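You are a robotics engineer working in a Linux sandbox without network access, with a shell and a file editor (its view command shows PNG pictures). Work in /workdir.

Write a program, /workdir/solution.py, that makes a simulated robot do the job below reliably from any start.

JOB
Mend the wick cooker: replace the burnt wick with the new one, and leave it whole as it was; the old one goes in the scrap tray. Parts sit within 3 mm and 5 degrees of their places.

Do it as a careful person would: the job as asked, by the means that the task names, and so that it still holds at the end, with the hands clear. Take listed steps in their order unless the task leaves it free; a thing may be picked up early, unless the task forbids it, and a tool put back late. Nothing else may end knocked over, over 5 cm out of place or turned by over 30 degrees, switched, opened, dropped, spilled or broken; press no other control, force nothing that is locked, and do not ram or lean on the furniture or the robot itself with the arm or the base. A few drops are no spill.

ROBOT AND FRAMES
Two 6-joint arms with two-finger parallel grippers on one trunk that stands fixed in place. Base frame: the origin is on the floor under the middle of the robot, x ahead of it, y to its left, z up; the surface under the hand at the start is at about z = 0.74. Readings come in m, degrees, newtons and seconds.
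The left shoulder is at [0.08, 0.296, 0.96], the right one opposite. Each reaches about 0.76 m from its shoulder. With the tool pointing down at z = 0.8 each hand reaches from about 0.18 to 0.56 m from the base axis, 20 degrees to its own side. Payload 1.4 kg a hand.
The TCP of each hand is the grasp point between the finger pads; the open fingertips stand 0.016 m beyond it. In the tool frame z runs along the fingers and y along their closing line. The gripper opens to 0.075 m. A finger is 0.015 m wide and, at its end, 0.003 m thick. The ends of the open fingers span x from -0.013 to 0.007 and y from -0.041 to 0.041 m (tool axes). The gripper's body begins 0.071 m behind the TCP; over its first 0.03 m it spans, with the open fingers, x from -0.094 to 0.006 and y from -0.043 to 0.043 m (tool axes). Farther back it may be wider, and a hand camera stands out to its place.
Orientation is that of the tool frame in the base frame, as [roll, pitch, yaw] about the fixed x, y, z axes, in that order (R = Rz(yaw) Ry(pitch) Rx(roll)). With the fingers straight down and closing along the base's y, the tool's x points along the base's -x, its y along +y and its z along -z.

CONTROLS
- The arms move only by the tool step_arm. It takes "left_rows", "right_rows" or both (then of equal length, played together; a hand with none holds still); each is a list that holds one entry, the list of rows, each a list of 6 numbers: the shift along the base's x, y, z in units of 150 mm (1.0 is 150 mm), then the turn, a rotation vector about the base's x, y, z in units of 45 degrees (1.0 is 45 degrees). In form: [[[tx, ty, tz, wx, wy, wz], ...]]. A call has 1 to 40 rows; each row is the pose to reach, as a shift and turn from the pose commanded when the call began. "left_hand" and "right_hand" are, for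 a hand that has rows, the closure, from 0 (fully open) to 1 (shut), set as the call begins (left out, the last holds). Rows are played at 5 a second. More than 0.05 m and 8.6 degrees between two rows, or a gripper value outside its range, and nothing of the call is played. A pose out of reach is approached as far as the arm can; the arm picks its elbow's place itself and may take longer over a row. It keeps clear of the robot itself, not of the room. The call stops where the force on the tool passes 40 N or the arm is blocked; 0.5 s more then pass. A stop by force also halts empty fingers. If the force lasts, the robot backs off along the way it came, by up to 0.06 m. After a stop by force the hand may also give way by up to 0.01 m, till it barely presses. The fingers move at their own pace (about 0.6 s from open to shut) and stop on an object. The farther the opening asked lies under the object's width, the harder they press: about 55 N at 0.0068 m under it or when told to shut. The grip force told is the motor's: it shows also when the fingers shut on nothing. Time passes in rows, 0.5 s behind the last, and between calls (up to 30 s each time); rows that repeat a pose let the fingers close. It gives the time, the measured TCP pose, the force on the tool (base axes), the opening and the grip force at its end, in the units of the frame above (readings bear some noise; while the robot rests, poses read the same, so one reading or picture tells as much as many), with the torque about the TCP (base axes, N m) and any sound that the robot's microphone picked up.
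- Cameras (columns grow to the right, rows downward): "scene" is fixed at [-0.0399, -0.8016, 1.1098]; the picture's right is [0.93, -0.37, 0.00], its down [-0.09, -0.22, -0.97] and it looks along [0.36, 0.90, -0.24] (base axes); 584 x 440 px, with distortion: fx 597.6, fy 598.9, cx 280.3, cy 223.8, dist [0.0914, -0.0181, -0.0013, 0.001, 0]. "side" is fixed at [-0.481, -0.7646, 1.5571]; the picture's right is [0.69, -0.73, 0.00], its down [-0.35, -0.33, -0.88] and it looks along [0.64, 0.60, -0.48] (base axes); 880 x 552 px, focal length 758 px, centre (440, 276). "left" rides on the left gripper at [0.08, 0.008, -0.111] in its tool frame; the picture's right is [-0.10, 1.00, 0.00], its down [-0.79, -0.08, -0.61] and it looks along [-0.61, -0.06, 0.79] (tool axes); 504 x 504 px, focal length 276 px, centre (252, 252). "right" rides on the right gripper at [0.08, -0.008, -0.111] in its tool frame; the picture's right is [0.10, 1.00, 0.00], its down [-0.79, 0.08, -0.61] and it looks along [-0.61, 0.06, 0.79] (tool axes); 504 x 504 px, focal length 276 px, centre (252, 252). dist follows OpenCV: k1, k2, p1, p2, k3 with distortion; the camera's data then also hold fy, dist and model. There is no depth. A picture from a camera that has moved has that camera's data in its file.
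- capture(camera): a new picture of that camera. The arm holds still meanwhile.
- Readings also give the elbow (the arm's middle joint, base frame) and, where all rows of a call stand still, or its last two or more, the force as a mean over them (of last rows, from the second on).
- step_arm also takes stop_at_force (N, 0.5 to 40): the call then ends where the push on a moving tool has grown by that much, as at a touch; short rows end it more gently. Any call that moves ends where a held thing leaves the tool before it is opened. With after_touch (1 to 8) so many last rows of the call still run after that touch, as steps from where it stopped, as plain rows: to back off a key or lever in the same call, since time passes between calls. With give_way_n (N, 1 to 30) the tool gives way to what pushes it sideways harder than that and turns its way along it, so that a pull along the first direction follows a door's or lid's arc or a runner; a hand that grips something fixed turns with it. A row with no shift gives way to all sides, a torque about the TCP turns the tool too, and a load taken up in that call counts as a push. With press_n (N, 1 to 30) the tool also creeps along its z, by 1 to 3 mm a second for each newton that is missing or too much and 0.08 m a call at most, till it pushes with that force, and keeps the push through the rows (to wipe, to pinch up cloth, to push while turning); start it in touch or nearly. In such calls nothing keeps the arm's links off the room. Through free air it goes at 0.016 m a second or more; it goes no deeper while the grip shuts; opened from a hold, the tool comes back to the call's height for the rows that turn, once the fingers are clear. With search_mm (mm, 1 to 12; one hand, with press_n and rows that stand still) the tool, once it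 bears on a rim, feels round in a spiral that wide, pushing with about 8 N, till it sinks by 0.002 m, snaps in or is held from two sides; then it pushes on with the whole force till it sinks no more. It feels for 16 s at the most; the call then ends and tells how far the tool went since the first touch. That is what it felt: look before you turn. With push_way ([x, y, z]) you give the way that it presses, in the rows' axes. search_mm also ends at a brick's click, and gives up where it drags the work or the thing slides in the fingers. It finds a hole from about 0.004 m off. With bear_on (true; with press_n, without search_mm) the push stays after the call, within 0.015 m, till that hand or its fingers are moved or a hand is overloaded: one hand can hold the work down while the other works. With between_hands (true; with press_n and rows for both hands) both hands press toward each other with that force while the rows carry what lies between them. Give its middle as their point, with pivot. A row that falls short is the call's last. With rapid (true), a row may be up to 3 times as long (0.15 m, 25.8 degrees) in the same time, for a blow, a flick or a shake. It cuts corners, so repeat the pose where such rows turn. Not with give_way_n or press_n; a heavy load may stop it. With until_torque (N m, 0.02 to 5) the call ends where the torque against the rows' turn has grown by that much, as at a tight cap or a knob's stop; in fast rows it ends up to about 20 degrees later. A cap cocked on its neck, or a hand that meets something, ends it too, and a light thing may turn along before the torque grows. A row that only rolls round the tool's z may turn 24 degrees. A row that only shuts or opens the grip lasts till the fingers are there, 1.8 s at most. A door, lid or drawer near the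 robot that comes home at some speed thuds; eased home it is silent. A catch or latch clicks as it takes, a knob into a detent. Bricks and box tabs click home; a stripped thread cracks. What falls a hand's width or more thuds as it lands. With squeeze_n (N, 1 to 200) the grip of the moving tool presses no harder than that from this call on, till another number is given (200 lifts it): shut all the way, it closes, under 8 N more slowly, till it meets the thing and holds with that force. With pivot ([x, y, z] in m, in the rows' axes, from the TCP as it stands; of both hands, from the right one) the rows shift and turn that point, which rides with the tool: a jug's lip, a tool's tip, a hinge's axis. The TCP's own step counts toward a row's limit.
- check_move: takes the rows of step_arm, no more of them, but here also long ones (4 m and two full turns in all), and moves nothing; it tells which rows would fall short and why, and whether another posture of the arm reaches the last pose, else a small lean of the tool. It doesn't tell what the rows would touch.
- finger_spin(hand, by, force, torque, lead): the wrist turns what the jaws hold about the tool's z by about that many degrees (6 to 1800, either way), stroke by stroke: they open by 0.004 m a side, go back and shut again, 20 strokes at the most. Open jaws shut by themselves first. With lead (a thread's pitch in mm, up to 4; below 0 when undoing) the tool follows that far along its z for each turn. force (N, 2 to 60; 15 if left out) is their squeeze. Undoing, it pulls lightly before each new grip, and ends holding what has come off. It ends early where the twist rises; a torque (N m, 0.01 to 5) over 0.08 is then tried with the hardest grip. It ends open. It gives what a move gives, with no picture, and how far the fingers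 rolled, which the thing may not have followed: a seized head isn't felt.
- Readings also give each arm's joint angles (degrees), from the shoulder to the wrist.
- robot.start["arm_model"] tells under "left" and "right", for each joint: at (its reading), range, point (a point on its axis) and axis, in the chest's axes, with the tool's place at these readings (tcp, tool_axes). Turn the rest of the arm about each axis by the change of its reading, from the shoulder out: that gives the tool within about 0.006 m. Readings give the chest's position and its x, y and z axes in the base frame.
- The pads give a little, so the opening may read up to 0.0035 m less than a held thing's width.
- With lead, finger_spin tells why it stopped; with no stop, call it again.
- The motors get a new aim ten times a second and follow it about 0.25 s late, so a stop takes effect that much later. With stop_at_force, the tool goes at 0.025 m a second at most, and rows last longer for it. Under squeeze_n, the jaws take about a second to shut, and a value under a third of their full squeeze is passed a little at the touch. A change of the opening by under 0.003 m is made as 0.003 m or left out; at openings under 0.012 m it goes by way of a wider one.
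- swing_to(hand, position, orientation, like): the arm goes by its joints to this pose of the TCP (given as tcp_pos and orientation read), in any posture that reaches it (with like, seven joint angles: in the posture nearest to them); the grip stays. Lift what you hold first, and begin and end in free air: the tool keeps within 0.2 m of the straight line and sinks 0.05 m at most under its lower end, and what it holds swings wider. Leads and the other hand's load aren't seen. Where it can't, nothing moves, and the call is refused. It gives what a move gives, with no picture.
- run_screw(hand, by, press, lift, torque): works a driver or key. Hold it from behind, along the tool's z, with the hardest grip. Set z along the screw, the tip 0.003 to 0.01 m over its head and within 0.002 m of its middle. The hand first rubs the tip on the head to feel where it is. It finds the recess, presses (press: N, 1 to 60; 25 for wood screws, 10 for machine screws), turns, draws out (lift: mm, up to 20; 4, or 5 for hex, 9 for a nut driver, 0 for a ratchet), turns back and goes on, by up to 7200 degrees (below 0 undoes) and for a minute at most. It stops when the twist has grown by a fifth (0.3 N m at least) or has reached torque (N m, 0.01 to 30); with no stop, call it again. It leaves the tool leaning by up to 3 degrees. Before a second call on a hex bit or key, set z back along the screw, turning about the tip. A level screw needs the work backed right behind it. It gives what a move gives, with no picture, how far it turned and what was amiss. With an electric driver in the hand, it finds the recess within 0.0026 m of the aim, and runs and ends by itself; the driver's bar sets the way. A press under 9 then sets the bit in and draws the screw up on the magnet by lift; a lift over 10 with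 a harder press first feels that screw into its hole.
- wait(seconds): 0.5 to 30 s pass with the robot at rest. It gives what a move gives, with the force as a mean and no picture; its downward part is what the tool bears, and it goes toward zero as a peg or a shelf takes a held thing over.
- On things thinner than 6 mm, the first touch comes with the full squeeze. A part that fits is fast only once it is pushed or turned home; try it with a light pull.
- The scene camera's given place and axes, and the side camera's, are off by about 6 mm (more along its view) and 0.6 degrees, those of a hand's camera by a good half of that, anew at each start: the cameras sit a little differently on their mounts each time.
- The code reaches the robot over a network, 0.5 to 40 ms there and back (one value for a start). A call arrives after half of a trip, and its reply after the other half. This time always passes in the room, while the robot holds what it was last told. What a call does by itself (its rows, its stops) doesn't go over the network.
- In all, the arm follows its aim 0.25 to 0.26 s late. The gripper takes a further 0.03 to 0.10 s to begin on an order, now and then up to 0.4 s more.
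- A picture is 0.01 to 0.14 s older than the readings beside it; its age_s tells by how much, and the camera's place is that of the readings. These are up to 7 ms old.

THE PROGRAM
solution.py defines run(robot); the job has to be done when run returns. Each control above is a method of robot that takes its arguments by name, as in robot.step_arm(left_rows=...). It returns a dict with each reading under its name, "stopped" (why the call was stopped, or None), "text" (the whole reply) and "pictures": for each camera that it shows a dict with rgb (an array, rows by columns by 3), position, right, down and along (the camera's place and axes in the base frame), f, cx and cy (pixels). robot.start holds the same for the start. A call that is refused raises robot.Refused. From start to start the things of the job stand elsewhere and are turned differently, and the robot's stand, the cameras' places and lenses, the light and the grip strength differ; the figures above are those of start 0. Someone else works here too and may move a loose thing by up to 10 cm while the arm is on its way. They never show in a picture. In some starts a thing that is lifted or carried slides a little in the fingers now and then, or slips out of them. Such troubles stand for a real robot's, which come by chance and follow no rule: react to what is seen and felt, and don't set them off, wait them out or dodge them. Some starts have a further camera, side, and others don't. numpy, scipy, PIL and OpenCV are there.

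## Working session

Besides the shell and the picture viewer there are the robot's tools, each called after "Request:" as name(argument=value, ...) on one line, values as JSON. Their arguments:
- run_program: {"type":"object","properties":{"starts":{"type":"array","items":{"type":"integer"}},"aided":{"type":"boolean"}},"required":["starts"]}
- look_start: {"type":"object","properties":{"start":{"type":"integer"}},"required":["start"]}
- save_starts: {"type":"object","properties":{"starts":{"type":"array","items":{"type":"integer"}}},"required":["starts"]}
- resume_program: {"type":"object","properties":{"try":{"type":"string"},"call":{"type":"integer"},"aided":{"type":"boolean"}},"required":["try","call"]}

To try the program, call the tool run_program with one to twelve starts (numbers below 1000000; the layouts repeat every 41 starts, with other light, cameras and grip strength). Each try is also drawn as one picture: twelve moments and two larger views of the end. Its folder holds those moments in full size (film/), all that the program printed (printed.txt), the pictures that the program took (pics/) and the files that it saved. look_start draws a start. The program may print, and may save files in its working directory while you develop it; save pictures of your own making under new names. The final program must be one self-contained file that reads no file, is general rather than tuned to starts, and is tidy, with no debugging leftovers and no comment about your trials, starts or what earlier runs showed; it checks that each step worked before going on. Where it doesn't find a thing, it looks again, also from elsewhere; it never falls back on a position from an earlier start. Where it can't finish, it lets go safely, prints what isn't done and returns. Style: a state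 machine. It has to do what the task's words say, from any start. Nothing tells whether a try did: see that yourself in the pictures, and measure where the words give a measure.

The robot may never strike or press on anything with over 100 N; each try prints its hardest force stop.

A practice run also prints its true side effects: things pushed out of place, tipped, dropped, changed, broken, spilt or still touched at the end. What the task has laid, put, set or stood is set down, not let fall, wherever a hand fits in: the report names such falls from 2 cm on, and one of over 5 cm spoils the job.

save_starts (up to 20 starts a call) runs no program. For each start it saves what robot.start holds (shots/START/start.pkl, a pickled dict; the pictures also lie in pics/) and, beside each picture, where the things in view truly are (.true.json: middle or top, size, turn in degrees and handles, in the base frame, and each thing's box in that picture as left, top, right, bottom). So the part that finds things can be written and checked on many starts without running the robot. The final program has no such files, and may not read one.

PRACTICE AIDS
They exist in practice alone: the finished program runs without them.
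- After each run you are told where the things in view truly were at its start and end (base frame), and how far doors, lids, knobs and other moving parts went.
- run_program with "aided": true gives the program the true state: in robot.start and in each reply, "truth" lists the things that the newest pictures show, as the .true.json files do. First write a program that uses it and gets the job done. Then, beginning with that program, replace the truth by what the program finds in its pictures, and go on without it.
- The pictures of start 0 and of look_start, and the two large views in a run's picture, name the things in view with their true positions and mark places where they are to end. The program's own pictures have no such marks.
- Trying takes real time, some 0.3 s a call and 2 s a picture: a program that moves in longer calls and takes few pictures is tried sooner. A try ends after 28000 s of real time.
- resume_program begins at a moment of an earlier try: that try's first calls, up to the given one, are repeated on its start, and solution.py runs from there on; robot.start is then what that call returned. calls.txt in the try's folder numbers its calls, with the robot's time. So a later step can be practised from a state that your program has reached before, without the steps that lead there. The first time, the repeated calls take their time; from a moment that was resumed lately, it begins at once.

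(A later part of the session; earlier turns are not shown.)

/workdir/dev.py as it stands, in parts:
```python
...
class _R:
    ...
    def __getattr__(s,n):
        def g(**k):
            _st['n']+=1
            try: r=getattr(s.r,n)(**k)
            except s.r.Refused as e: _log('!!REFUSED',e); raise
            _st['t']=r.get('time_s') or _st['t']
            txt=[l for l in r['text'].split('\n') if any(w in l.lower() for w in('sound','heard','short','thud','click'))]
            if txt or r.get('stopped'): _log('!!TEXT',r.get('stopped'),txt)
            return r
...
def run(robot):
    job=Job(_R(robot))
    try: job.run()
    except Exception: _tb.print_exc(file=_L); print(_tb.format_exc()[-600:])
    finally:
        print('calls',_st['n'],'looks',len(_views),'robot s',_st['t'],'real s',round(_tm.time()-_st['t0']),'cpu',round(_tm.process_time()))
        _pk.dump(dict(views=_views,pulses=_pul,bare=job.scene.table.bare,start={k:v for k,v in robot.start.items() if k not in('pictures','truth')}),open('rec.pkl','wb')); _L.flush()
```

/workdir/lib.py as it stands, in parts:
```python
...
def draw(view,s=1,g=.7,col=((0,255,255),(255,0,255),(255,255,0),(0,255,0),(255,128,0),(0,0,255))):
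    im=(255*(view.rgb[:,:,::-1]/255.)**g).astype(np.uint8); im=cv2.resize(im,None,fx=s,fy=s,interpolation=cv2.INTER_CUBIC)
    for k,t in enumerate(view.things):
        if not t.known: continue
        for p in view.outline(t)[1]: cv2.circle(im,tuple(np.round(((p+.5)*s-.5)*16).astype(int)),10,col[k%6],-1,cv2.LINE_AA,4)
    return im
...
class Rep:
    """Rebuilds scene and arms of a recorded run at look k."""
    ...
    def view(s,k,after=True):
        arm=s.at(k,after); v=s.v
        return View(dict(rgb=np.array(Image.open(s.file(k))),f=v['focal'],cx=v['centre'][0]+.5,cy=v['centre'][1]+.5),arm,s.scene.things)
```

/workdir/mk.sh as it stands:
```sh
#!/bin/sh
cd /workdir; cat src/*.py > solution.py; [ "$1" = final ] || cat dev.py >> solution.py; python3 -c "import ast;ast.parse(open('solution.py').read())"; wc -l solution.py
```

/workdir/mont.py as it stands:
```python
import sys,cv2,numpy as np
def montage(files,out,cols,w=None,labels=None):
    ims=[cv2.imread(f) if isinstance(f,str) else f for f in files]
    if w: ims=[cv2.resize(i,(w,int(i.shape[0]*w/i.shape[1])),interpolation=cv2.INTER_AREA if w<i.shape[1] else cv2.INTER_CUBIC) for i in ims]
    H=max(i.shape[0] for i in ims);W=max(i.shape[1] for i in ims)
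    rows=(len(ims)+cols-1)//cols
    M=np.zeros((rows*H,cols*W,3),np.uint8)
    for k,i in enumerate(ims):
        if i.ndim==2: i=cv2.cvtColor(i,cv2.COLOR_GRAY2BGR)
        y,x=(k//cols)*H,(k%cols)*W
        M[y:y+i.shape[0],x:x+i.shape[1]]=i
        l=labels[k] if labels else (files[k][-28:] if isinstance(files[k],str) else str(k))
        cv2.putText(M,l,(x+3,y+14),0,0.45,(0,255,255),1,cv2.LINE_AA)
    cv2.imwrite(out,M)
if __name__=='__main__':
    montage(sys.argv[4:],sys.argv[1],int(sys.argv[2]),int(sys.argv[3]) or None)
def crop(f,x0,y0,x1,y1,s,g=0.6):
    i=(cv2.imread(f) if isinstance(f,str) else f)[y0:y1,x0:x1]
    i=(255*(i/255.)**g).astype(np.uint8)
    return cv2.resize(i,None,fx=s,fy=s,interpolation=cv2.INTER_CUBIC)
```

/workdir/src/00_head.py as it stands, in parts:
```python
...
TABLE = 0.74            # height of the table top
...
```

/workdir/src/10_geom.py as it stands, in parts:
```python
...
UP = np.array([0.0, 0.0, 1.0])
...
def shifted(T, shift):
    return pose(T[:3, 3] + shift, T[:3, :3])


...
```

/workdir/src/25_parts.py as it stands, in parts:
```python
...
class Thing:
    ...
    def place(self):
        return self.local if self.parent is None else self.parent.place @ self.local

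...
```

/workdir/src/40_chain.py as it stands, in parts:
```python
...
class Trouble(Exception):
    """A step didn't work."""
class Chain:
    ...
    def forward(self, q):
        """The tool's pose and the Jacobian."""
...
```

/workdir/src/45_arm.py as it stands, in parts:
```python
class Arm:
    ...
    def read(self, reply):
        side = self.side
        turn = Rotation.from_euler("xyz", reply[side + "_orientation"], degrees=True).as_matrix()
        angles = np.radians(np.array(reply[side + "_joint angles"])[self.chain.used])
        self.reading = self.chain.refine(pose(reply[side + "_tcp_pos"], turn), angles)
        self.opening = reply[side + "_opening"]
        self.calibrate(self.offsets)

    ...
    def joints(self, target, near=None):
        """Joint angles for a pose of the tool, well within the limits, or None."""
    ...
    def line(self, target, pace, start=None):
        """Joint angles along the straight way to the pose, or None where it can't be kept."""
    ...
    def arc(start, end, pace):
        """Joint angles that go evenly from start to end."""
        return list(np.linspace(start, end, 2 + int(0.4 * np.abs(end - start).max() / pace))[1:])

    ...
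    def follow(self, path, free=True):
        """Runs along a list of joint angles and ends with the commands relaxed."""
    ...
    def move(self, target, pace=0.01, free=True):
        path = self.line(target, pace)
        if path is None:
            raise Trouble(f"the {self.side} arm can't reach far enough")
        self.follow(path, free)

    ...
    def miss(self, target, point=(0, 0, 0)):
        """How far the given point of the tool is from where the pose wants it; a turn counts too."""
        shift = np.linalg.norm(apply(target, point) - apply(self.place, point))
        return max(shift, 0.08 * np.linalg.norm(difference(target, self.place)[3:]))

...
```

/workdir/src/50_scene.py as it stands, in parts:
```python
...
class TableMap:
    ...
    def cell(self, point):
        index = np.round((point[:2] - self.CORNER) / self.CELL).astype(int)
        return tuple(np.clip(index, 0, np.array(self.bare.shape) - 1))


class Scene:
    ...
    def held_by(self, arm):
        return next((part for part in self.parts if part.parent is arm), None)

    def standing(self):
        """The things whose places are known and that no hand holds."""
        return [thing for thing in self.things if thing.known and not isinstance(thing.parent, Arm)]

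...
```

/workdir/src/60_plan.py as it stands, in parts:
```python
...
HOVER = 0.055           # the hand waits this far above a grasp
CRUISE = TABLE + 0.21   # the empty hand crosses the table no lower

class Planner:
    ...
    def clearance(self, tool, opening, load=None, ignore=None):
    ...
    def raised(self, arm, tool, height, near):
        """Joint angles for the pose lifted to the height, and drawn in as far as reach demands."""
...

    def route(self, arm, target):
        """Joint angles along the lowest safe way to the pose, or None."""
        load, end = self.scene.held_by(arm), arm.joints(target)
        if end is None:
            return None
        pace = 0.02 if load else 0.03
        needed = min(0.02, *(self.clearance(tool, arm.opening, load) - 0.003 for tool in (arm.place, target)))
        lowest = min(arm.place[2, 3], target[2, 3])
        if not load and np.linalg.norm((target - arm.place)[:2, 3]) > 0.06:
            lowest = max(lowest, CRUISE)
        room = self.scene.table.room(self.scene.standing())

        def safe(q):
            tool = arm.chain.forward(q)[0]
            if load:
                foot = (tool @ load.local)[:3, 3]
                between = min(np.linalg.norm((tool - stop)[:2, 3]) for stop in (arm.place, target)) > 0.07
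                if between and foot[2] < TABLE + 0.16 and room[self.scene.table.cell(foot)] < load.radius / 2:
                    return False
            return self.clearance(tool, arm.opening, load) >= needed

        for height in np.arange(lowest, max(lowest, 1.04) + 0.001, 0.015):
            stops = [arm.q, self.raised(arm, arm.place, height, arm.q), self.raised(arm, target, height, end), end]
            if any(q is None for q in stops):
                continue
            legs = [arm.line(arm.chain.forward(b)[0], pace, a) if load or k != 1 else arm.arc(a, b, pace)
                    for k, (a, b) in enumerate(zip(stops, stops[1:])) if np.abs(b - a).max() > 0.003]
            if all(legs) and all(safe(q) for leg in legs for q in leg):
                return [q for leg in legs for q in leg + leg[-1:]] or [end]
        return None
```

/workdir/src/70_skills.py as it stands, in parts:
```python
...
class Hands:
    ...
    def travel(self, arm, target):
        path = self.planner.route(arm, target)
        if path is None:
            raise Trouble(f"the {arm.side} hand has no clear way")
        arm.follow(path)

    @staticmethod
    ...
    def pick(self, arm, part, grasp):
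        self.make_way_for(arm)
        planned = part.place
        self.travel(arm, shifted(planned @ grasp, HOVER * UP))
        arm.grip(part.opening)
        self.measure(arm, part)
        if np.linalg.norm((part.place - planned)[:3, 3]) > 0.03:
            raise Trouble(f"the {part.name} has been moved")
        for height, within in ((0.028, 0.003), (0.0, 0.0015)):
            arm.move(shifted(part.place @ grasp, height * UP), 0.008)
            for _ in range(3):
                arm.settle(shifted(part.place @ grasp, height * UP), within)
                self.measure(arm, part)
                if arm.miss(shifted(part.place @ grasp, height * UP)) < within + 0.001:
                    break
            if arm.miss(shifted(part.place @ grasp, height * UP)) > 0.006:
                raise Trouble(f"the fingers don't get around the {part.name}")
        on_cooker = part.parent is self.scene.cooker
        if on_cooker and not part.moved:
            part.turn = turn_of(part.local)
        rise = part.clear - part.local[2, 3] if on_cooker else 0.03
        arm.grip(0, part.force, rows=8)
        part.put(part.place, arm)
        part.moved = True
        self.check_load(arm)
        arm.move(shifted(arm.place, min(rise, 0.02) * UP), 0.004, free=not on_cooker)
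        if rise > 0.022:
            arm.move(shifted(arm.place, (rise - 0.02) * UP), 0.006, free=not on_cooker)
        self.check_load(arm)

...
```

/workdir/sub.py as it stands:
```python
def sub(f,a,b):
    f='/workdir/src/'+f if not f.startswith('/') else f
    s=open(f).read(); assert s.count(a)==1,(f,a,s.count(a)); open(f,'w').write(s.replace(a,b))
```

```bash
cd /workdir; sed -n '/== seat left new wick/,$p' runs/009_start8/log.txt | cut -c1-250 | grep -v LOOK | sed 's/ off \[.*//'
```

```text
[117 196s] == seat left new wick 
[118 202s]   follow l 24  err [0.3 -2.2 -3.0] jerr [1.6 7.2 -1.8 -2.0 -3.8 -2.2] run [-17.0 -54.2 62.6 -7.7 -6.2 -13.7]
[119 202s]    fit cooker q0.80 d[2.6 1.2 -0.0 0.0 0.0 0.6] at[384.5 145.6] -45.2 | new wick q0.84 d[0.1 0.0 -0.1 -0.1 0.0 0.0] REL[3.4 -5.4 121.6] tilt0.7 turn47.0
[120 204s]   follow l 2  err [-1.1 -0.9 -1.5] jerr [2.1 1.7 0.9 -0.3 0.7 3.1] run [-0.5 -0.1 -0.1 0.4 0.9 0.4]
[121 206s]   follow l 3  err [-0.5 -0.1 -2.9] jerr [0.8 5.5 -0.8 0.5 0.7 0.3] run [-0.2 0.9 2.1 -3.2 -0.1 -0.3]
[122 206s]    fit cooker q0.79 d[-0.5 0.5 -0.0 -0.0 -0.0 -0.1] at[383.9 146.1] -45.3 | new wick q0.77 d[0.1 0.0 -0.1 -0.0 0.0 0.0] REL[-0.2 -0.6 105.3] tilt0.6 turn48.3
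[127 211s]   settle 2.4->0.5 in 5
[128 211s]    fit cooker q0.80 d[-0.0 -0.7 -0.1 -0.0 -0.0 -0.1] at[383.9 145.4] -45.5 | new wick q0.81 d[-0.0 0.0 0.0 -0.0 0.0 0.0] REL[-0.7 0.4 102.9] tilt0.0 turn48.3
[129 212s]   pulse want [0.2 -0.8 -2.5] got [-0.3 -0.4 -6.2]
[130 213s]   pulse want [0.5 -0.4 -2.5] got [-0.3 -0.2 -2.5]
[131 214s]   pulse want [0.8 -0.2 -2.5] got [1.0 -0.2 -4.1]
[132 214s]    fit cooker q0.80 d[-0.2 -0.4 0.0 -0.0 0.0 0.0] at[383.7 145.0] -45.4 | new wick q0.80 d[-0.1 -0.1 0.2 0.0 -0.0 -0.0] REL[-0.1 0.4 89.8] tilt0.4 turn48.3
[133 217s]   follow l 10 contact err [-0.5 0.3 1.8] jerr [0.1 0.6 -7.4 12.8 0.4 0.3] run [0.1 3.8 4.9 -9.1 0.0 0.0]
[134 217s]    fit cooker q0.80 d[-0.8 -0.1 -0.0 -0.0 -0.0 -0.1] at[382.9 144.9] -45.5 | new wick q0.78 d[0.3 0.1 -0.3 -0.1 0.1 0.0] REL[-1.3 0.2 55.2] tilt0.7 turn48.4
[135 219s]   grip l 0.075 -> 0.075
[136 222s]   follow l 7  err [2.2 -0.8 0.6] jerr [-0.4 -0.6 0.9 -6.6 -0.7 -1.0] run [0.0 -5.6 -7.1 12.7 0.0 0.0]
[137 222s]    fit cooker q0.81 d[0.3 -0.1 0.0 0.0 0.0 0.0] at[383.2 144.8] -45.5 | new wick q0.85 d[-0.8 0.1 -0.0 0.0 -0.0 0.0] loc[-0.8 0.1 55.0] tilt0.0 turn48.2
[137 222s]  plan chimney left cost 0.4 lean 20 swing -13 to cooker [383.3 144.9 794.8]
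[137 222s] == pick left chimney 
[138 228s]   follow l 21  err [-1.7 -0.4 -7.4] jerr [0.9 3.5 9.8 -7.5 2.1 5.9] run [-17.4 35.9 -53.8 21.7 9.3 20.0]
[139 229s]   grip l 0.04 -> 0.04
[140 229s]    fit chimney q0.69 d[-0.0 0.1 -0.0 0.0 -0.0 -0.2] at[560.0 247.2] -6.7
[141 231s]   follow l 3  err [1.5 -0.7 5.0] jerr [0.6 0.4 -11.9 9.6 -0.4 -2.0] run [-0.1 0.5 4.0 -5.1 0.1 -0.8]
[143 233s]   settle 5.2->2.9 in 2
[144 233s]    fit chimney q0.72 d[0.0 -0.1 -0.0 0.0 -0.0 -0.0] at[560.1 247.1] -6.7
[145 235s]   follow l 4  err [-0.3 -0.8 -0.4] jerr [0.9 -1.4 3.5 -3.2 -0.2 0.4] run [-0.1 1.3 4.4 -5.4 -0.0 0.0]
[145 235s]   settle 1.0->1.0 in 0
[146 235s]    fit chimney q0.73 d[-0.3 0.0 0.0 -0.0 0.0 0.1] at[559.7 247.1] -6.6
[147 238s]   grip l 0 -> 0.0148
[148 238s]    fit chimney q0.76 d[0.0 -0.1 -0.2 0.0 0.1 0.0] z0.1 tilt0.1
[149 240s]   follow l 6  err [-5.1 0.5 -7.5] jerr [-0.0 9.1 -1.5 9.9 -0.3 -0.1] run [-0.0 -1.1 -2.7 3.8 -0.0 -0.0]
[150 242s]   follow l 2  err [-1.7 0.9 -4.5] jerr [-0.8 4.3 2.0 0.0 -0.0 -0.4] run [0.0 -0.5 -1.5 2.0 -0.0 -0.0]
[151 242s]    fit chimney q0.80 d[0.0 -0.0 -0.1 0.0 0.0 0.0] z18.1 tilt2.5
[151 242s] == seat left chimney 
[152 248s]   follow l 23  err [0.5 1.0 -2.5] jerr [-3.9 1.2 4.3 -4.2 -6.1 -6.5] run [18.9 -37.4 31.2 4.3 -4.6 -12.3]
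[153 248s]    fit cooker q0.81 d[-0.1 1.0 0.0 -0.0 0.0 -0.2] at[383.1 145.8] -45.7 | chimney q0.80 d[0.1 0.2 0.0 -0.2 0.0 -0.1] REL[-0.2 1.4 123.9] tilt0.2 turn6.8
[154 250s]   follow l 2  err [-1.9 1.7 -2.5] jerr [-1.0 2.2 1.9 3.9 0.6 0.6] run [0.1 -0.2 -0.4 0.5 -0.1 0.3]
[155 251s]   follow l 1  err [-0.5 1.1 -0.3] jerr [-1.1 0.5 -0.5 2.8 0.5 0.3] run [0.1 -0.1 1.9 -2.6 -0.1 -0.1]
[155 251s]   settle 8.4->1.7 in 1
[156 251s]    fit cooker q0.82 d[-0.2 0.1 -0.0 -0.0 0.0 -0.1] at[382.9 145.9] -45.8 | chimney q0.79 d[0.0 0.0 -0.0 -0.0 0.0 -0.0] REL[-1.5 0.4 116.8] tilt0.3 turn7.1
[157 254s]   follow l 7  err [-0.1 0.4 -3.0] jerr [-0.1 6.7 -2.2 2.0 1.4 2.0] run [0.1 1.3 7.4 -9.0 -0.1 -0.1]
[158 254s]    fit cooker q0.84 d[-0.3 -0.3 0.0 0.0 0.0 -0.0] at[382.6 145.6] -45.8 | chimney q0.80 d[0.2 -0.2 -0.2 0.2 0.1 0.1] REL[-1.5 0.2 74.8] tilt0.8 turn6.9
[166 262s]   settle 2.3->0.6 in 8
[167 262s]    fit cooker q0.86 d[-0.0 -0.1 -0.0 -0.0 -0.0 -0.0] at[382.5 145.5] -45.8 | chimney q0.80 d[0.0 0.0 -0.0 -0.0 0.0 0.0] REL[-0.5 0.2 72.5] tilt0.1 turn6.8
[168 263s]   pulse want [0.1 -0.3 -2.5] got [1.0 0.0 -1.7]
[169 264s]   pulse want [-0.9 -0.3 -2.5] got [-0.8 -0.7 -1.9]
[170 265s]   pulse want [-0.2 0.3 -2.5] got [0.5 -0.1 -1.5]
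[171 266s]   pulse want [-0.7 0.5 -2.5] got [-0.9 0.6 -2.5]
[172 267s]   pulse want [0.2 -0.2 -2.5] got [-0.1 -0.0 -1.9]
[173 267s]    fit cooker q0.86 d[-0.0 0.2 0.0 0.0 0.0 0.0] at[382.5 145.7] -45.7 | chimney q0.77 d[0.2 0.0 -0.1 -0.0 0.1 0.0] REL[-0.2 -0.3 63.0] tilt0.1 turn6.9
[174 269s]   follow l 3 contact err [-0.2 0.4 1.9] jerr [-0.7 0.2 -5.4 8.0 -0.5 0.3] run [-0.0 0.7 1.6 -2.3 0.0 -0.0]
[175 269s]    fit cooker q0.84 d[0.2 0.4 -0.1 -0.0 -0.0 0.1] at[382.7 146.1] -45.7 | chimney q0.75 d[-0.2 -0.0 0.0 0.0 -0.1 -0.0] REL[-0.6 -0.6 55.3] tilt0.2 turn6.9
[176 271s]   grip l 0.04 -> 0.0398
[177 273s]   follow l 7  err [1.8 -0.7 1.2] jerr [-0.2 -3.3 2.6 -7.3 -0.1 -0.2] run [0.0 -2.7 -9.6 12.3 0.0 0.0]
[178 273s]    fit cooker q0.83 d[0.5 -0.2 -0.0 -0.0 -0.0 0.0] at[383.2 146.0] -45.6 | chimney q0.78 d[-0.9 -0.8 0.3 -0.2 0.3 -0.2] loc[-0.9 -0.8 55.3] tilt0.3 turn6.7
[178 273s]  plan pan support left cost 0.1 lean 20 swing 9 to cooker [383.4 146.2 879.8]
[178 273s] == pick left pan support 
[179 278s]   follow l 16  err [0.2 -0.5 -1.7] jerr [1.6 3.7 -2.1 0.8 3.5 4.5] run [-36.9 22.3 -1.5 -20.2 5.0 13.1]
[180 280s]   grip l 0.04 -> 0.0398
[181 280s]    fit pan support q0.83 d[-0.7 -1.1 -0.0 0.0 0.0 0.2] at[453.0 384.0] -17.3
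[182 282s]   follow l 4  err [0.2 -0.2 2.0] jerr [0.0 -2.6 -0.8 2.6 -0.7 -0.1] run [0.0 2.5 2.6 -5.4 0.4 -0.3]
[182 282s]   settle 2.0->2.0 in 0
[183 282s]    fit pan support q0.81 d[-0.1 -0.1 0.0 0.0 0.0 0.1] at[453.0 384.0] -17.2
[184 284s]   follow l 4  err [-0.8 -0.1 1.3] jerr [0.1 -4.7 5.3 -3.2 0.5 -0.7] run [0.0 3.8 1.7 -5.4 0.2 0.1]
[186 286s]   settle 1.5->0.9 in 2
[187 286s]    fit pan support q0.76 d[0.0 -0.1 0.1 0.0 0.0 -0.0] at[453.0 383.9] -17.2
[188 288s]   grip l 0 -> 0.0064
[189 288s]    fit pan support q0.80 d[0.0 0.3 -0.0 0.1 0.0 0.3] z0.0 tilt0.1
[190 291s]   follow l 6  err [-10.2 -2.4 -12.4] jerr [0.4 13.1 7.2 3.9 0.2 0.1] run [-0.0 -2.6 -1.1 3.7 -0.0 -0.0]
[191 292s]   follow l 2  err [-2.7 -0.7 -2.3] jerr [0.3 0.2 5.3 -2.0 0.5 0.2] run [-0.0 -1.3 -0.6 1.8 -0.0 -0.0]
[192 292s]    fit pan support q0.76 d[0.0 0.0 0.1 0.2 -0.0 0.1] z16.3 tilt2.8
[192 292s] == seat left pan support 
[193 298s]   follow l 22  err [-1.8 2.6 -1.3] jerr [-2.1 3.6 -3.2 9.8 -0.4 -4.7] run [37.3 -20.8 -8.7 27.0 3.1 8.9]
[194 298s]    fit cooker q0.79 d[-0.5 0.3 0.0 -0.0 0.0 0.1] at[382.7 146.3] -45.6 | pan support q0.77 d[-0.0 -0.0 -0.0 0.1 -0.0 0.0] REL[-4.5 1.9 174.9] tilt1.3 turn-0.3
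[195 300s]   follow l 2  err [0.2 1.8 -2.1] jerr [-1.7 5.0 -2.5 3.9 1.5 -1.5] run [0.2 -0.5 0.3 -0.9 -0.4 0.6]
[196 302s]   follow l 3  err [-1.2 1.8 -0.3] jerr [-0.8 0.8 -1.1 5.6 1.5 -1.1] run [0.2 -0.0 3.3 -3.9 -0.2 0.2]
[197 302s]    fit cooker q0.76 d[-0.1 -0.7 -0.0 -0.0 0.0 -0.2] at[382.6 145.6] -45.7 | pan support q0.76 d[0.0 -0.0 0.0 0.0 0.0 0.0] REL[-2.9 1.0 160.9] tilt0.6 turn0.1
[203 308s]   settle 5.8->0.6 in 6
[204 308s]    fit cooker q0.76 d[0.2 1.3 0.0 0.0 -0.0 0.2] at[382.7 146.9] -45.5 | pan support q0.75 d[-0.0 -0.0 0.0 0.0 -0.0 0.0] REL[1.0 -0.6 156.1] tilt0.1 turn-0.2
[206 311s]   settle 1.1->0.5 in 2
[207 311s]    fit cooker q0.76 d[0.2 -0.0 -0.0 0.0 -0.0 0.1] at[383.0 146.8] -45.4 | pan support q0.75 d[0.0 0.0 0.0 0.0 -0.0 0.0] REL[-0.3 -0.1 155.7] tilt0.1 turn-0.1
[208 312s]   pulse want [0.2 -0.1 -2.5] got [0.5 -0.6 -2.2]
[209 313s]   pulse want [-0.3 0.6 -2.5] got [-1.0 0.4 -2.1]
[210 314s]   pulse want [0.7 0.1 -2.5] got [0.7 -0.4 -2.3]
[211 315s]   pulse want [-0.1 0.5 -2.5] got [-0.6 1.2 -3.7]
[212 315s]    fit cooker q0.76 d[-0.1 0.1 0.0 0.0 0.0 0.0] at[382.8 147.0] -45.4 | pan support q0.74 d[-0.0 -0.0 0.0 0.0 0.0 0.0] REL[-0.7 0.1 145.2] tilt0.1 turn0.0
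[213 317s]   follow l 2 contact err [0.6 -0.2 2.1] jerr [0.1 1.5 -7.2 7.2 0.5 0.5] run [0.0 0.4 1.1 -1.6 -0.1 -0.0]
[214 317s]    fit cooker q0.75 d[0.0 -0.3 -0.0 -0.0 -0.0 -0.0] at[382.9 146.7] -45.4 | pan support q0.75 d[-0.0 -0.0 0.0 0.1 -0.0 -0.0] REL[0.2 0.4 140.1] tilt0.1 turn0.0
[215 319s]   grip l 0.04 -> 0.0396
[216 321s]   follow l 7  err [4.6 -2.2 6.5] jerr [0.3 -2.0 -10.0 -2.1 0.6 -0.8] run [-0.0 -1.6 -10.6 12.2 -0.0 -0.0]
[217 321s]    fit cooker q0.70 d[0.1 0.0 -0.0 0.0 -0.0 -0.1] at[383.0 146.7] -45.5 | pan support q0.76 d[0.4 0.5 -0.3 -0.0 0.0 0.1] loc[0.4 0.5 139.7] tilt0.0 turn0.1
[218 326s]   follow l 18  err [-0.2 -1.1 5.4] jerr [3.0 -7.6 -5.2 4.0 3.1 1.3] run [-70.2 -17.1 5.3 20.9 -3.7 -9.8]
```

View /workdir/runs/009_start8/film.png

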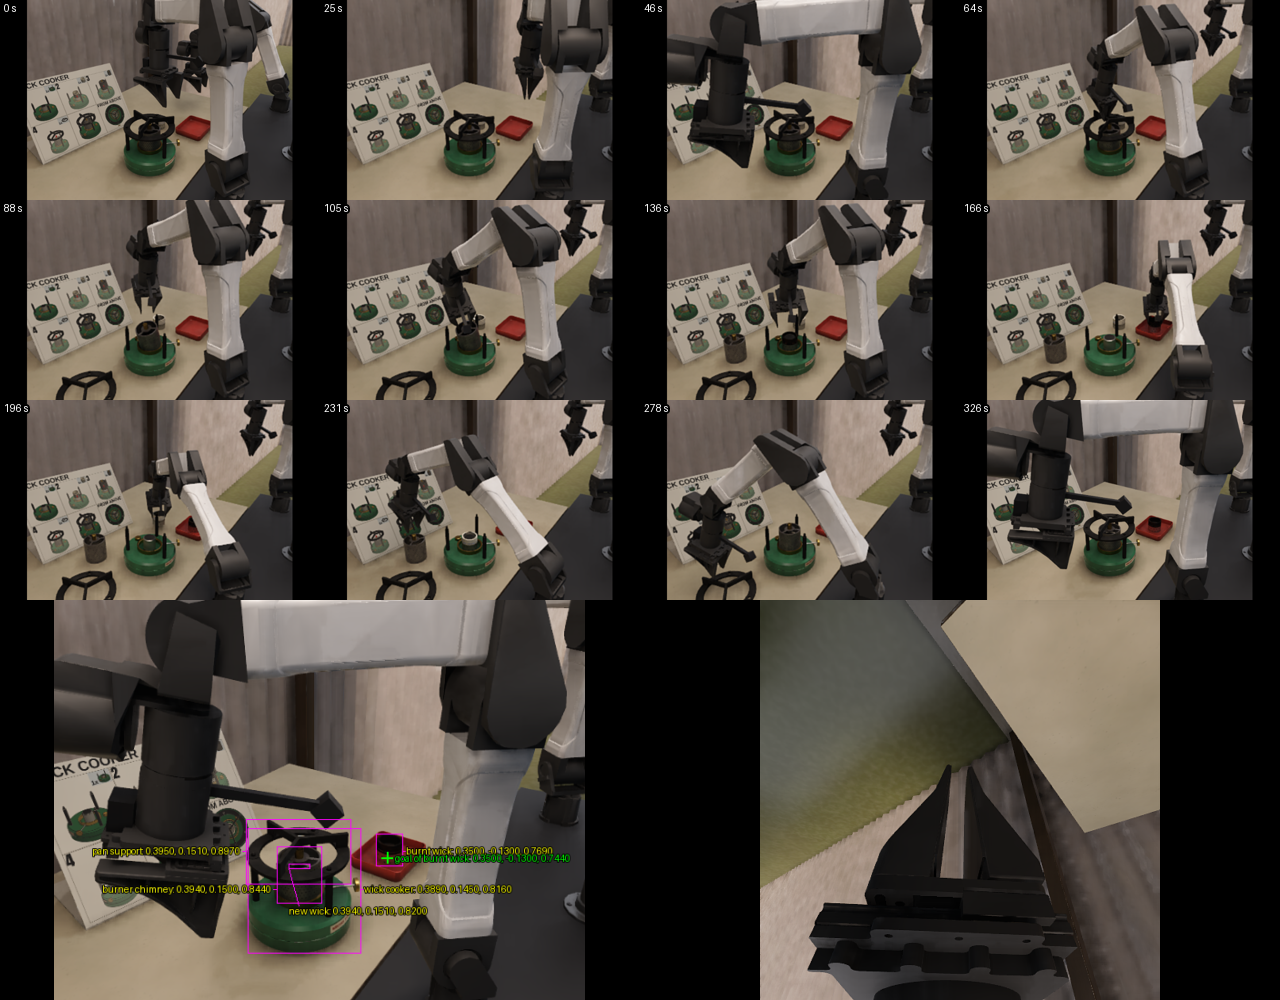

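```bash
cd /workdir; sed -n '1,/== pick left burnt/p' runs/009_start8/log.txt | cut -c1-250 | grep -E "fit|plan|==|TROUB"; python3 - <<'EOF'
from lib import *
R=Rep('009')
ims=[draw(R.view(k),2)[100:700,200:800] for k in (16,17,18)]
cv2.imwrite('v/b.png',np.hstack(ims))
EOF
```

```text
[10 19s]    fit cooker q0.64 at[385.2 145.2] 73.4 off [0.0 0.3 0.1 2.2 -0.6 0.0]
[10 19s]    fit scrap tray q0.68 at[329.0 -130.6] 87.5 off [0.1 0.4 -0.1 2.3 -0.5 -0.2]
[10 19s]    fit new wick q0.73 at[477.9 -72.3] 7.3 off [0.1 0.4 -0.1 2.2 -0.5 -0.3]
[12 25s]    fit cooker q0.68 d[1.2 -0.5 -0.0 0.0 0.0 -0.5] at[386.4 144.7] -47.0 | scrap tray q0.67 d[0.3 -0.6 0.1 -0.0 -0.0 0.7] at[329.3 -131.2] 88.2 | new wick q0.79 d[2.0 -1.5 -0.0 0.0 0.0 0.0] at[479.9 -73.8] 7.3 off [0.2 -0.5 1.2 2.4 -0.0 -0.3]
[14 30s]    fit cooker q0.68 d[-5.3 0.1 -0.0 0.0 -0.0 1.0] at[381.1 144.7] -46.0 off [0.3 -0.2 0.4 2.3 -1.1 0.9]
[17 38s]    fit cooker q0.65 d[2.9 1.3 -0.0 0.0 0.0 0.4] at[384.0 146.0] -45.6 | scrap tray q0.60 d[4.8 -4.0 0.0 -0.0 -0.0 0.9] at[334.1 -135.2] 89.1 | new wick q0.68 d[3.3 2.7 -0.0 0.0 0.0 -0.0] at[483.2 -71.1] 7.3 off [2.4 -2.8 2.2 0.6 1.5 -0.4]
[19 42s]    fit scrap tray q0.63 d[1.5 1.3 0.1 0.0 -0.0 -0.1] at[335.6 -134.0] 89.0 | new wick q0.73 d[0.9 3.1 -0.1 -0.0 -0.0 -0.1] at[484.1 -67.9] 7.3 off [2.1 -3.0 2.6 0.5 1.9 -0.9]
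[19 42s]  plan pan support left cost 1.8 lean 20 swing 0 to table [455.0 385.0 740.0]
[19 42s] == pick left pan support 
[23 53s]    fit cooker q0.72 d[0.3 0.8 0.0 -0.0 0.0 -0.6] at[384.3 146.8] -46.2 | pan support q0.76 d[0.0 0.1 -0.3 -0.1 -0.1 -0.0] loc[0.0 0.1 139.7] tilt0.1 turn-0.0 off [0.2 0.1 0.3 2.3 -0.5 0.4]
[25 55s]    fit cooker q0.68 d[0.9 0.3 0.0 -0.0 0.0 0.1] at[385.2 147.1] -46.1 | pan support q0.75 d[-0.1 -0.1 0.1 0.1 -0.1 0.0] loc[-0.1 0.0 139.8] tilt0.2 turn0.0 off [0.2 0.1 0.3 2.3 -0.5 0.4]
[31 61s]    fit cooker q0.68 d[-0.4 -0.2 0.0 -0.0 0.0 0.0] at[384.7 146.9] -46.1 | pan support q0.71 d[0.0 -0.0 -0.0 0.0 0.0 -0.0] loc[-0.1 -0.0 139.8] tilt0.2 turn-0.0 off [0.2 0.1 0.3 2.3 -0.5 0.4]
[33 64s]    fit pan support q0.74 d[0.1 0.4 -0.0 0.1 -0.0 0.3] z139.8 tilt0.1 off [0.2 0.1 0.3 2.3 -0.5 0.4]
[36 68s]    fit pan support q0.75 d[-0.0 0.0 0.0 0.2 -0.0 0.1] z161.3 tilt2.0 off [0.2 0.1 0.3 2.3 -0.5 0.4]
[36 68s] == set_down left pan support  
[38 74s]    fit pan support q0.74 d[-0.0 -0.0 0.1 0.2 -0.0 0.1] z11.7 tilt1.9 off [0.2 0.1 0.3 2.3 -0.5 0.4]
[44 84s]    fit pan support q0.83 d[-0.3 -1.3 -0.0 0.0 -0.0 0.3] at[453.7 385.1] -17.5 off [0.2 -0.1 0.4 2.4 -1.2 0.8]
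[44 84s]  plan chimney left cost 1.9 lean 20 swing 0 to table [560.0 250.0 740.0]
[44 84s] == pick left chimney 
[47 89s]    fit cooker q0.81 d[-1.9 -0.7 0.0 -0.0 0.0 -0.1] at[382.8 146.2] -46.1 | chimney q0.55 d[1.0 0.6 7.1 -9.1 -5.7 8.4] loc[1.0 0.6 62.1] tilt10.7 turn8.5 off [0.3 -0.1 0.5 2.4 -0.4 0.6]
[49 94s]    fit cooker q0.81 d[-0.0 0.0 -0.0 -0.0 -0.0 0.4] at[382.8 146.3] -45.7 | chimney q0.77 d[2.4 -5.9 3.7 -4.2 -2.9 -1.8] loc[3.4 -5.3 65.8] tilt15.8 turn6.7 off [0.3 -0.1 0.4 2.5 -0.3 0.9]
[57 101s]    fit cooker q0.79 d[-0.1 -0.9 -0.0 0.0 -0.0 0.1] at[382.7 145.4] -45.6 | chimney q0.78 d[0.2 -0.0 0.1 -0.1 -0.1 0.1] loc[3.5 -5.3 65.9] tilt15.9 turn6.7 off [0.3 -0.1 0.4 2.5 -0.3 1.1]
[61 105s]    fit cooker q0.82 d[-0.6 -0.2 0.0 -0.0 0.0 0.0] at[382.1 145.2] -45.6 | chimney q0.78 d[-0.1 0.1 -0.1 0.1 0.2 0.1] loc[3.4 -5.2 65.8] tilt15.8 turn6.8 off [0.3 -0.1 0.4 2.5 -0.2 1.1]
[63 108s]    fit chimney q0.80 d[-0.1 0.7 -0.4 0.5 0.3 -0.3] z66.0 tilt16.2 off [0.3 -0.1 0.4 2.5 -0.2 1.1]
[66 113s]    fit chimney q0.82 d[-0.5 0.2 0.3 -0.1 -0.3 0.1] z117.6 tilt16.1 off [0.3 -0.1 0.4 2.5 -0.2 1.1]
[66 113s] == set_down left chimney  
[68 119s]    fit chimney q0.79 d[-0.1 -0.3 0.2 -0.1 -0.1 -0.8] z9.2 tilt1.2 off [0.3 -0.1 0.4 2.5 -0.2 1.1]
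[74 129s]    fit chimney q0.69 d[-0.2 -1.7 0.0 0.0 -0.0 0.2] at[560.0 247.1] -6.5 off [0.3 -0.0 0.4 2.5 -0.7 1.3]
[74 129s]  plan burnt wick left cost 0.7 lean 20 swing 0 to scrap tray [335.6 -134.0 744.3]
[74 129s] == pick left burnt wick 
```

View /workdir/v/b.png

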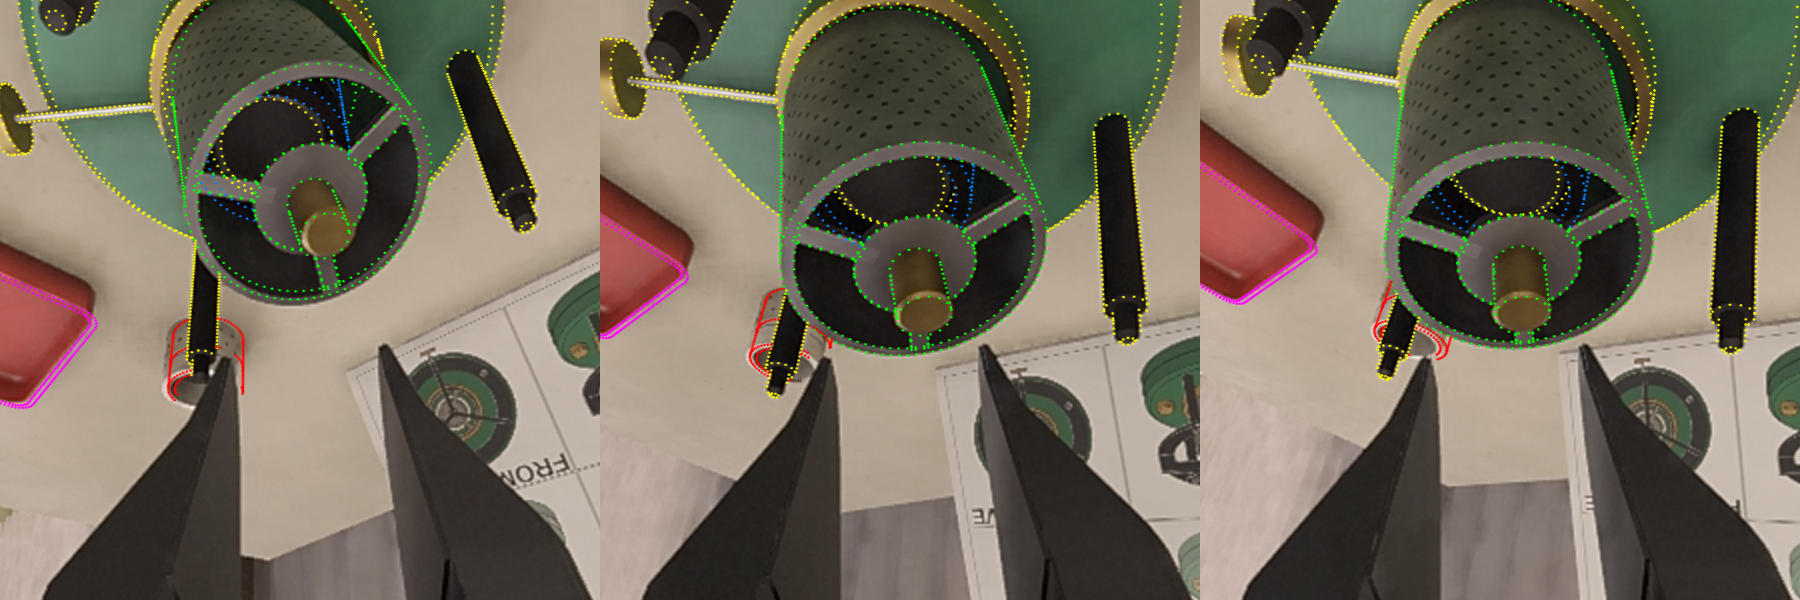

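```bash
cd /workdir; sed -n '/^\[33 /,/^\[47 /p' runs/009_start8/log.txt | cut -c1-200; python3 - <<'EOF'
from lib import *
R=Rep('009')
ims=[draw(R.view(k),1) for k in (12,13,14,15)]
cv2.imwrite('v/b.png',np.hstack(ims))
EOF
ls runs/009_start8/film
```

```text
[33 64s] LOOK 12 left [403.2 141.9 911.6]
[33 64s]    fit pan support q0.74 d[0.1 0.4 -0.0 0.1 -0.0 0.3] z139.8 tilt0.1 off [0.2 0.1 0.3 2.3 -0.5 0.4]
[34 66s]   follow l 6 contact err [-0.8 0.2 -9.2] jerr [-0.1 8.7 8.9 -9.7 -0.3 1.7] run [-0.0 -0.9 -3.5 4.4 -0.0 -0.0]
[35 68s]   follow l 3 contact err [-3.4 1.5 -7.2] jerr [0.1 6.1 6.9 0.3 -0.1 -0.0] run [-0.0 -0.6 -3.2 3.8 -0.0 -0.0]
[36 68s] LOOK 13 left [398.9 143.6 932.4]
[36 68s]    fit pan support q0.75 d[-0.0 0.0 0.0 0.2 -0.0 0.1] z161.3 tilt2.0 off [0.2 0.1 0.3 2.3 -0.5 0.4]
[36 68s] == set_down left pan support  
[37 74s]   follow l 22  err [-8.1 -4.1 -8.8] jerr [-0.3 6.5 10.0 0.1 -8.7 -0.1] run [-37.1 19.8 5.5 -27.4 -2.6 -8.1]
[38 74s] LOOK 14 left [465.6 384.8 783.0]
[38 74s]    fit pan support q0.74 d[-0.0 -0.0 0.1 0.2 -0.0 0.1] z11.7 tilt1.9 off [0.2 0.1 0.3 2.3 -0.5 0.4]
[39 76s]   follow l 2  err [0.9 2.0 0.8] jerr [-0.5 0.5 -2.7 0.9 4.8 -0.6] run [0.1 0.4 -0.6 -1.4 1.1 0.1]
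[40 78s]   follow l 5 contact err [-1.5 1.2 3.4] jerr [0.0 -6.6 2.1 4.7 4.8 -0.8] run [0.0 2.0 1.1 -3.0 -0.5 0.1]
[41 79s]   follow l 2 contact err [-1.3 1.3 6.9] jerr [-0.1 -11.2 0.5 10.5 4.8 -0.9] run [-0.0 1.2 -0.0 -1.2 -0.5 0.1]
[42 81s]   grip l 0.04 -> 0.0396
[43 84s]   follow l 7  err [7.3 2.5 4.0] jerr [-1.0 2.3 -11.9 -1.8 0.6 -0.0] run [-0.0 -6.5 -3.8 10.3 -0.0 -0.0]
[44 84s] LOOK 15 left [479.9 392.5 829.9]
[44 84s]    fit pan support q0.83 d[-0.3 -1.3 -0.0 0.0 -0.0 0.3] at[453.7 385.1] -17.5 off [0.2 -0.1 0.4 2.4 -1.2 0.8]
[44 84s]  plan chimney left cost 1.9 lean 20 swing 0 to table [560.0 250.0 740.0]
[44 84s] == pick left chimney 
[45 88s]   follow l 15  err [1.5 2.2 3.2] jerr [-3.9 -7.1 2.3 -3.5 1.0 1.8] run [36.2 -21.3 1.0 22.7 -7.5 -20.9]
[46 89s]   grip l 0.04 -> 0.0396
[47 89s] LOOK 16 left [384.4 151.3 953.4]
00_0s.png
01_25s.png
02_46s.png
03_64s.png
04_88s.png
05_105s.png
06_136s.png
07_166s.png
08_196s.png
09_231s.png
10_278s.png
11_326s.png
```

View /workdir/v/b.png

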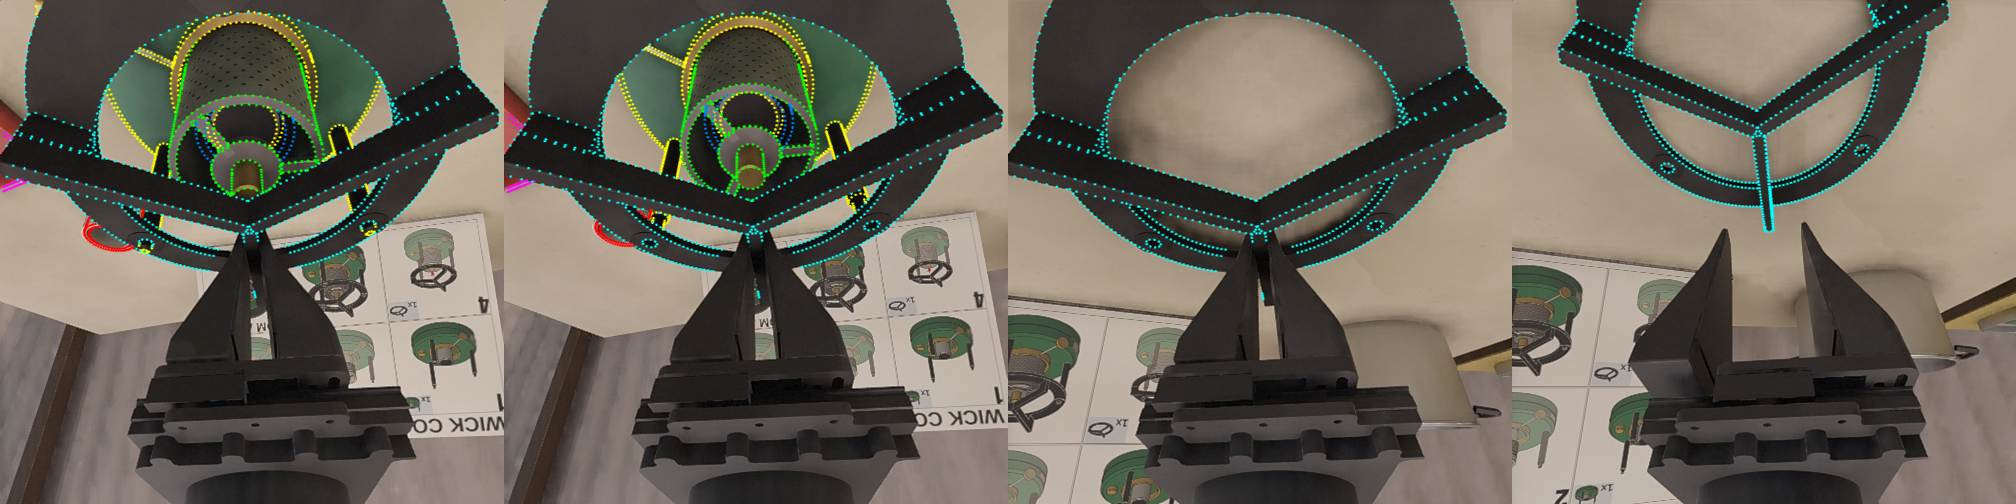

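```bash
cd /workdir; python3 - <<'EOF'
from sub import sub
s=open('src/60_plan.py').read()
i=s.index('    def route(self, arm, target):')
s=s[:i]+'''    def route(self, arm, target):
        """The lowest safe way to the pose, as joint angles for a rise, a crossing and a descent; or None."""
        load, end = self.scene.held_by(arm), arm.joints(target)
        if end is None:
            return None
        pace = 0.02 if load else 0.03
        ends = [min(self.clearance(tool, arm.opening, load) - 0.003, MARGIN) for tool in (arm.place, target)]
        lowest = min(arm.place[2, 3], target[2, 3])
        if not load and np.linalg.norm((target - arm.place)[:2, 3]) > 0.06:
            lowest = max(lowest, CRUISE)
        room = self.scene.table.room(self.scene.standing())

        def safe(q, needed):
            tool = arm.chain.forward(q)[0]
            if load:
                foot = (tool @ load.local)[:3, 3]
                between = min(np.linalg.norm((tool - stop)[:2, 3]) for stop in (arm.place, target)) > 0.07
                if between and foot[2] < TABLE + 0.16 and room[self.scene.table.cell(foot)] < load.radius / 2:
                    return False
            return self.clearance(tool, arm.opening, load) >= needed

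        for margin, height in itertools.product((MARGIN, MARGIN / 2), np.arange(lowest, max(lowest, 1.04) + 0.001, 0.01)):
            stops = [arm.q, self.raised(arm, arm.place, height, arm.q), self.raised(arm, target, height, end), end]
            if any(q is None for q in stops):
                continue
            legs = []
            for k, (a, b, needed) in enumerate(zip(stops, stops[1:], (ends[0], margin, ends[1]))):
                if np.abs(b - a).max() > 0.003:
                    leg = arm.line(arm.chain.forward(b)[0], pace, a) if load or k != 1 else arm.arc(a, b, pace)
                    if not leg or not all(safe(q, needed) for q in leg):
                        break
                    legs.append(leg)
            else:
                return legs
        return None

'''
s=s.replace('''CRUISE = TABLE + 0.21''','''MARGIN = 0.018          # the room kept when crossing
CRUISE = TABLE + 0.21''')
open('src/60_plan.py','w').write(s)
sub('70_skills.py','''        path = self.planner.route(arm, target)
        if path is None:
            raise Trouble(f"the {arm.side} hand has no clear way")
        arm.follow(path)
''','''        legs = self.planner.route(arm, target)
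        if legs is None:
            raise Trouble(f"the {arm.side} hand has no clear way")
        for leg in legs:
            arm.follow(leg)
            end = arm.chain.forward(leg[-1])[0]
            for _ in range(3):
                if leg is not legs[-1] and arm.miss(end) > 0.006:
                    arm.move(end)
''')
sub('70_skills.py','''        arm.move(shifted(arm.place, min(rise, 0.02) * UP), 0.004, free=not on_cooker)
        if rise > 0.022:
            arm.move(shifted(arm.place, (rise - 0.02) * UP), 0.006, free=not on_cooker)
''','''        foot = arm.place
        for height in sorted({0.012, 0.024, rise}):
            arm.move(shifted(foot, height * UP), 0.004)
''')
sub('/workdir/dev.py','''            _st['t']=r.get('time_s') or _st['t']
''','''            _st['t']=r.get('time_s') or _st['t']
            if n!='capture': _calls.append((_st['n'],k,{a:b for a,b in r.items() if a!='pictures'},[(p.name,p.parent.side) for p in _st['sc'].parts if isinstance(p.parent,Arm)]))
''')
sub('/workdir/dev.py','''_pul=[]''','''_pul=[]; _calls=[]''')
sub('/workdir/dev.py','''pulses=_pul,''','''pulses=_pul,calls=_calls,''')
EOF
./mk.sh
```

```text
1699 solution.py
```

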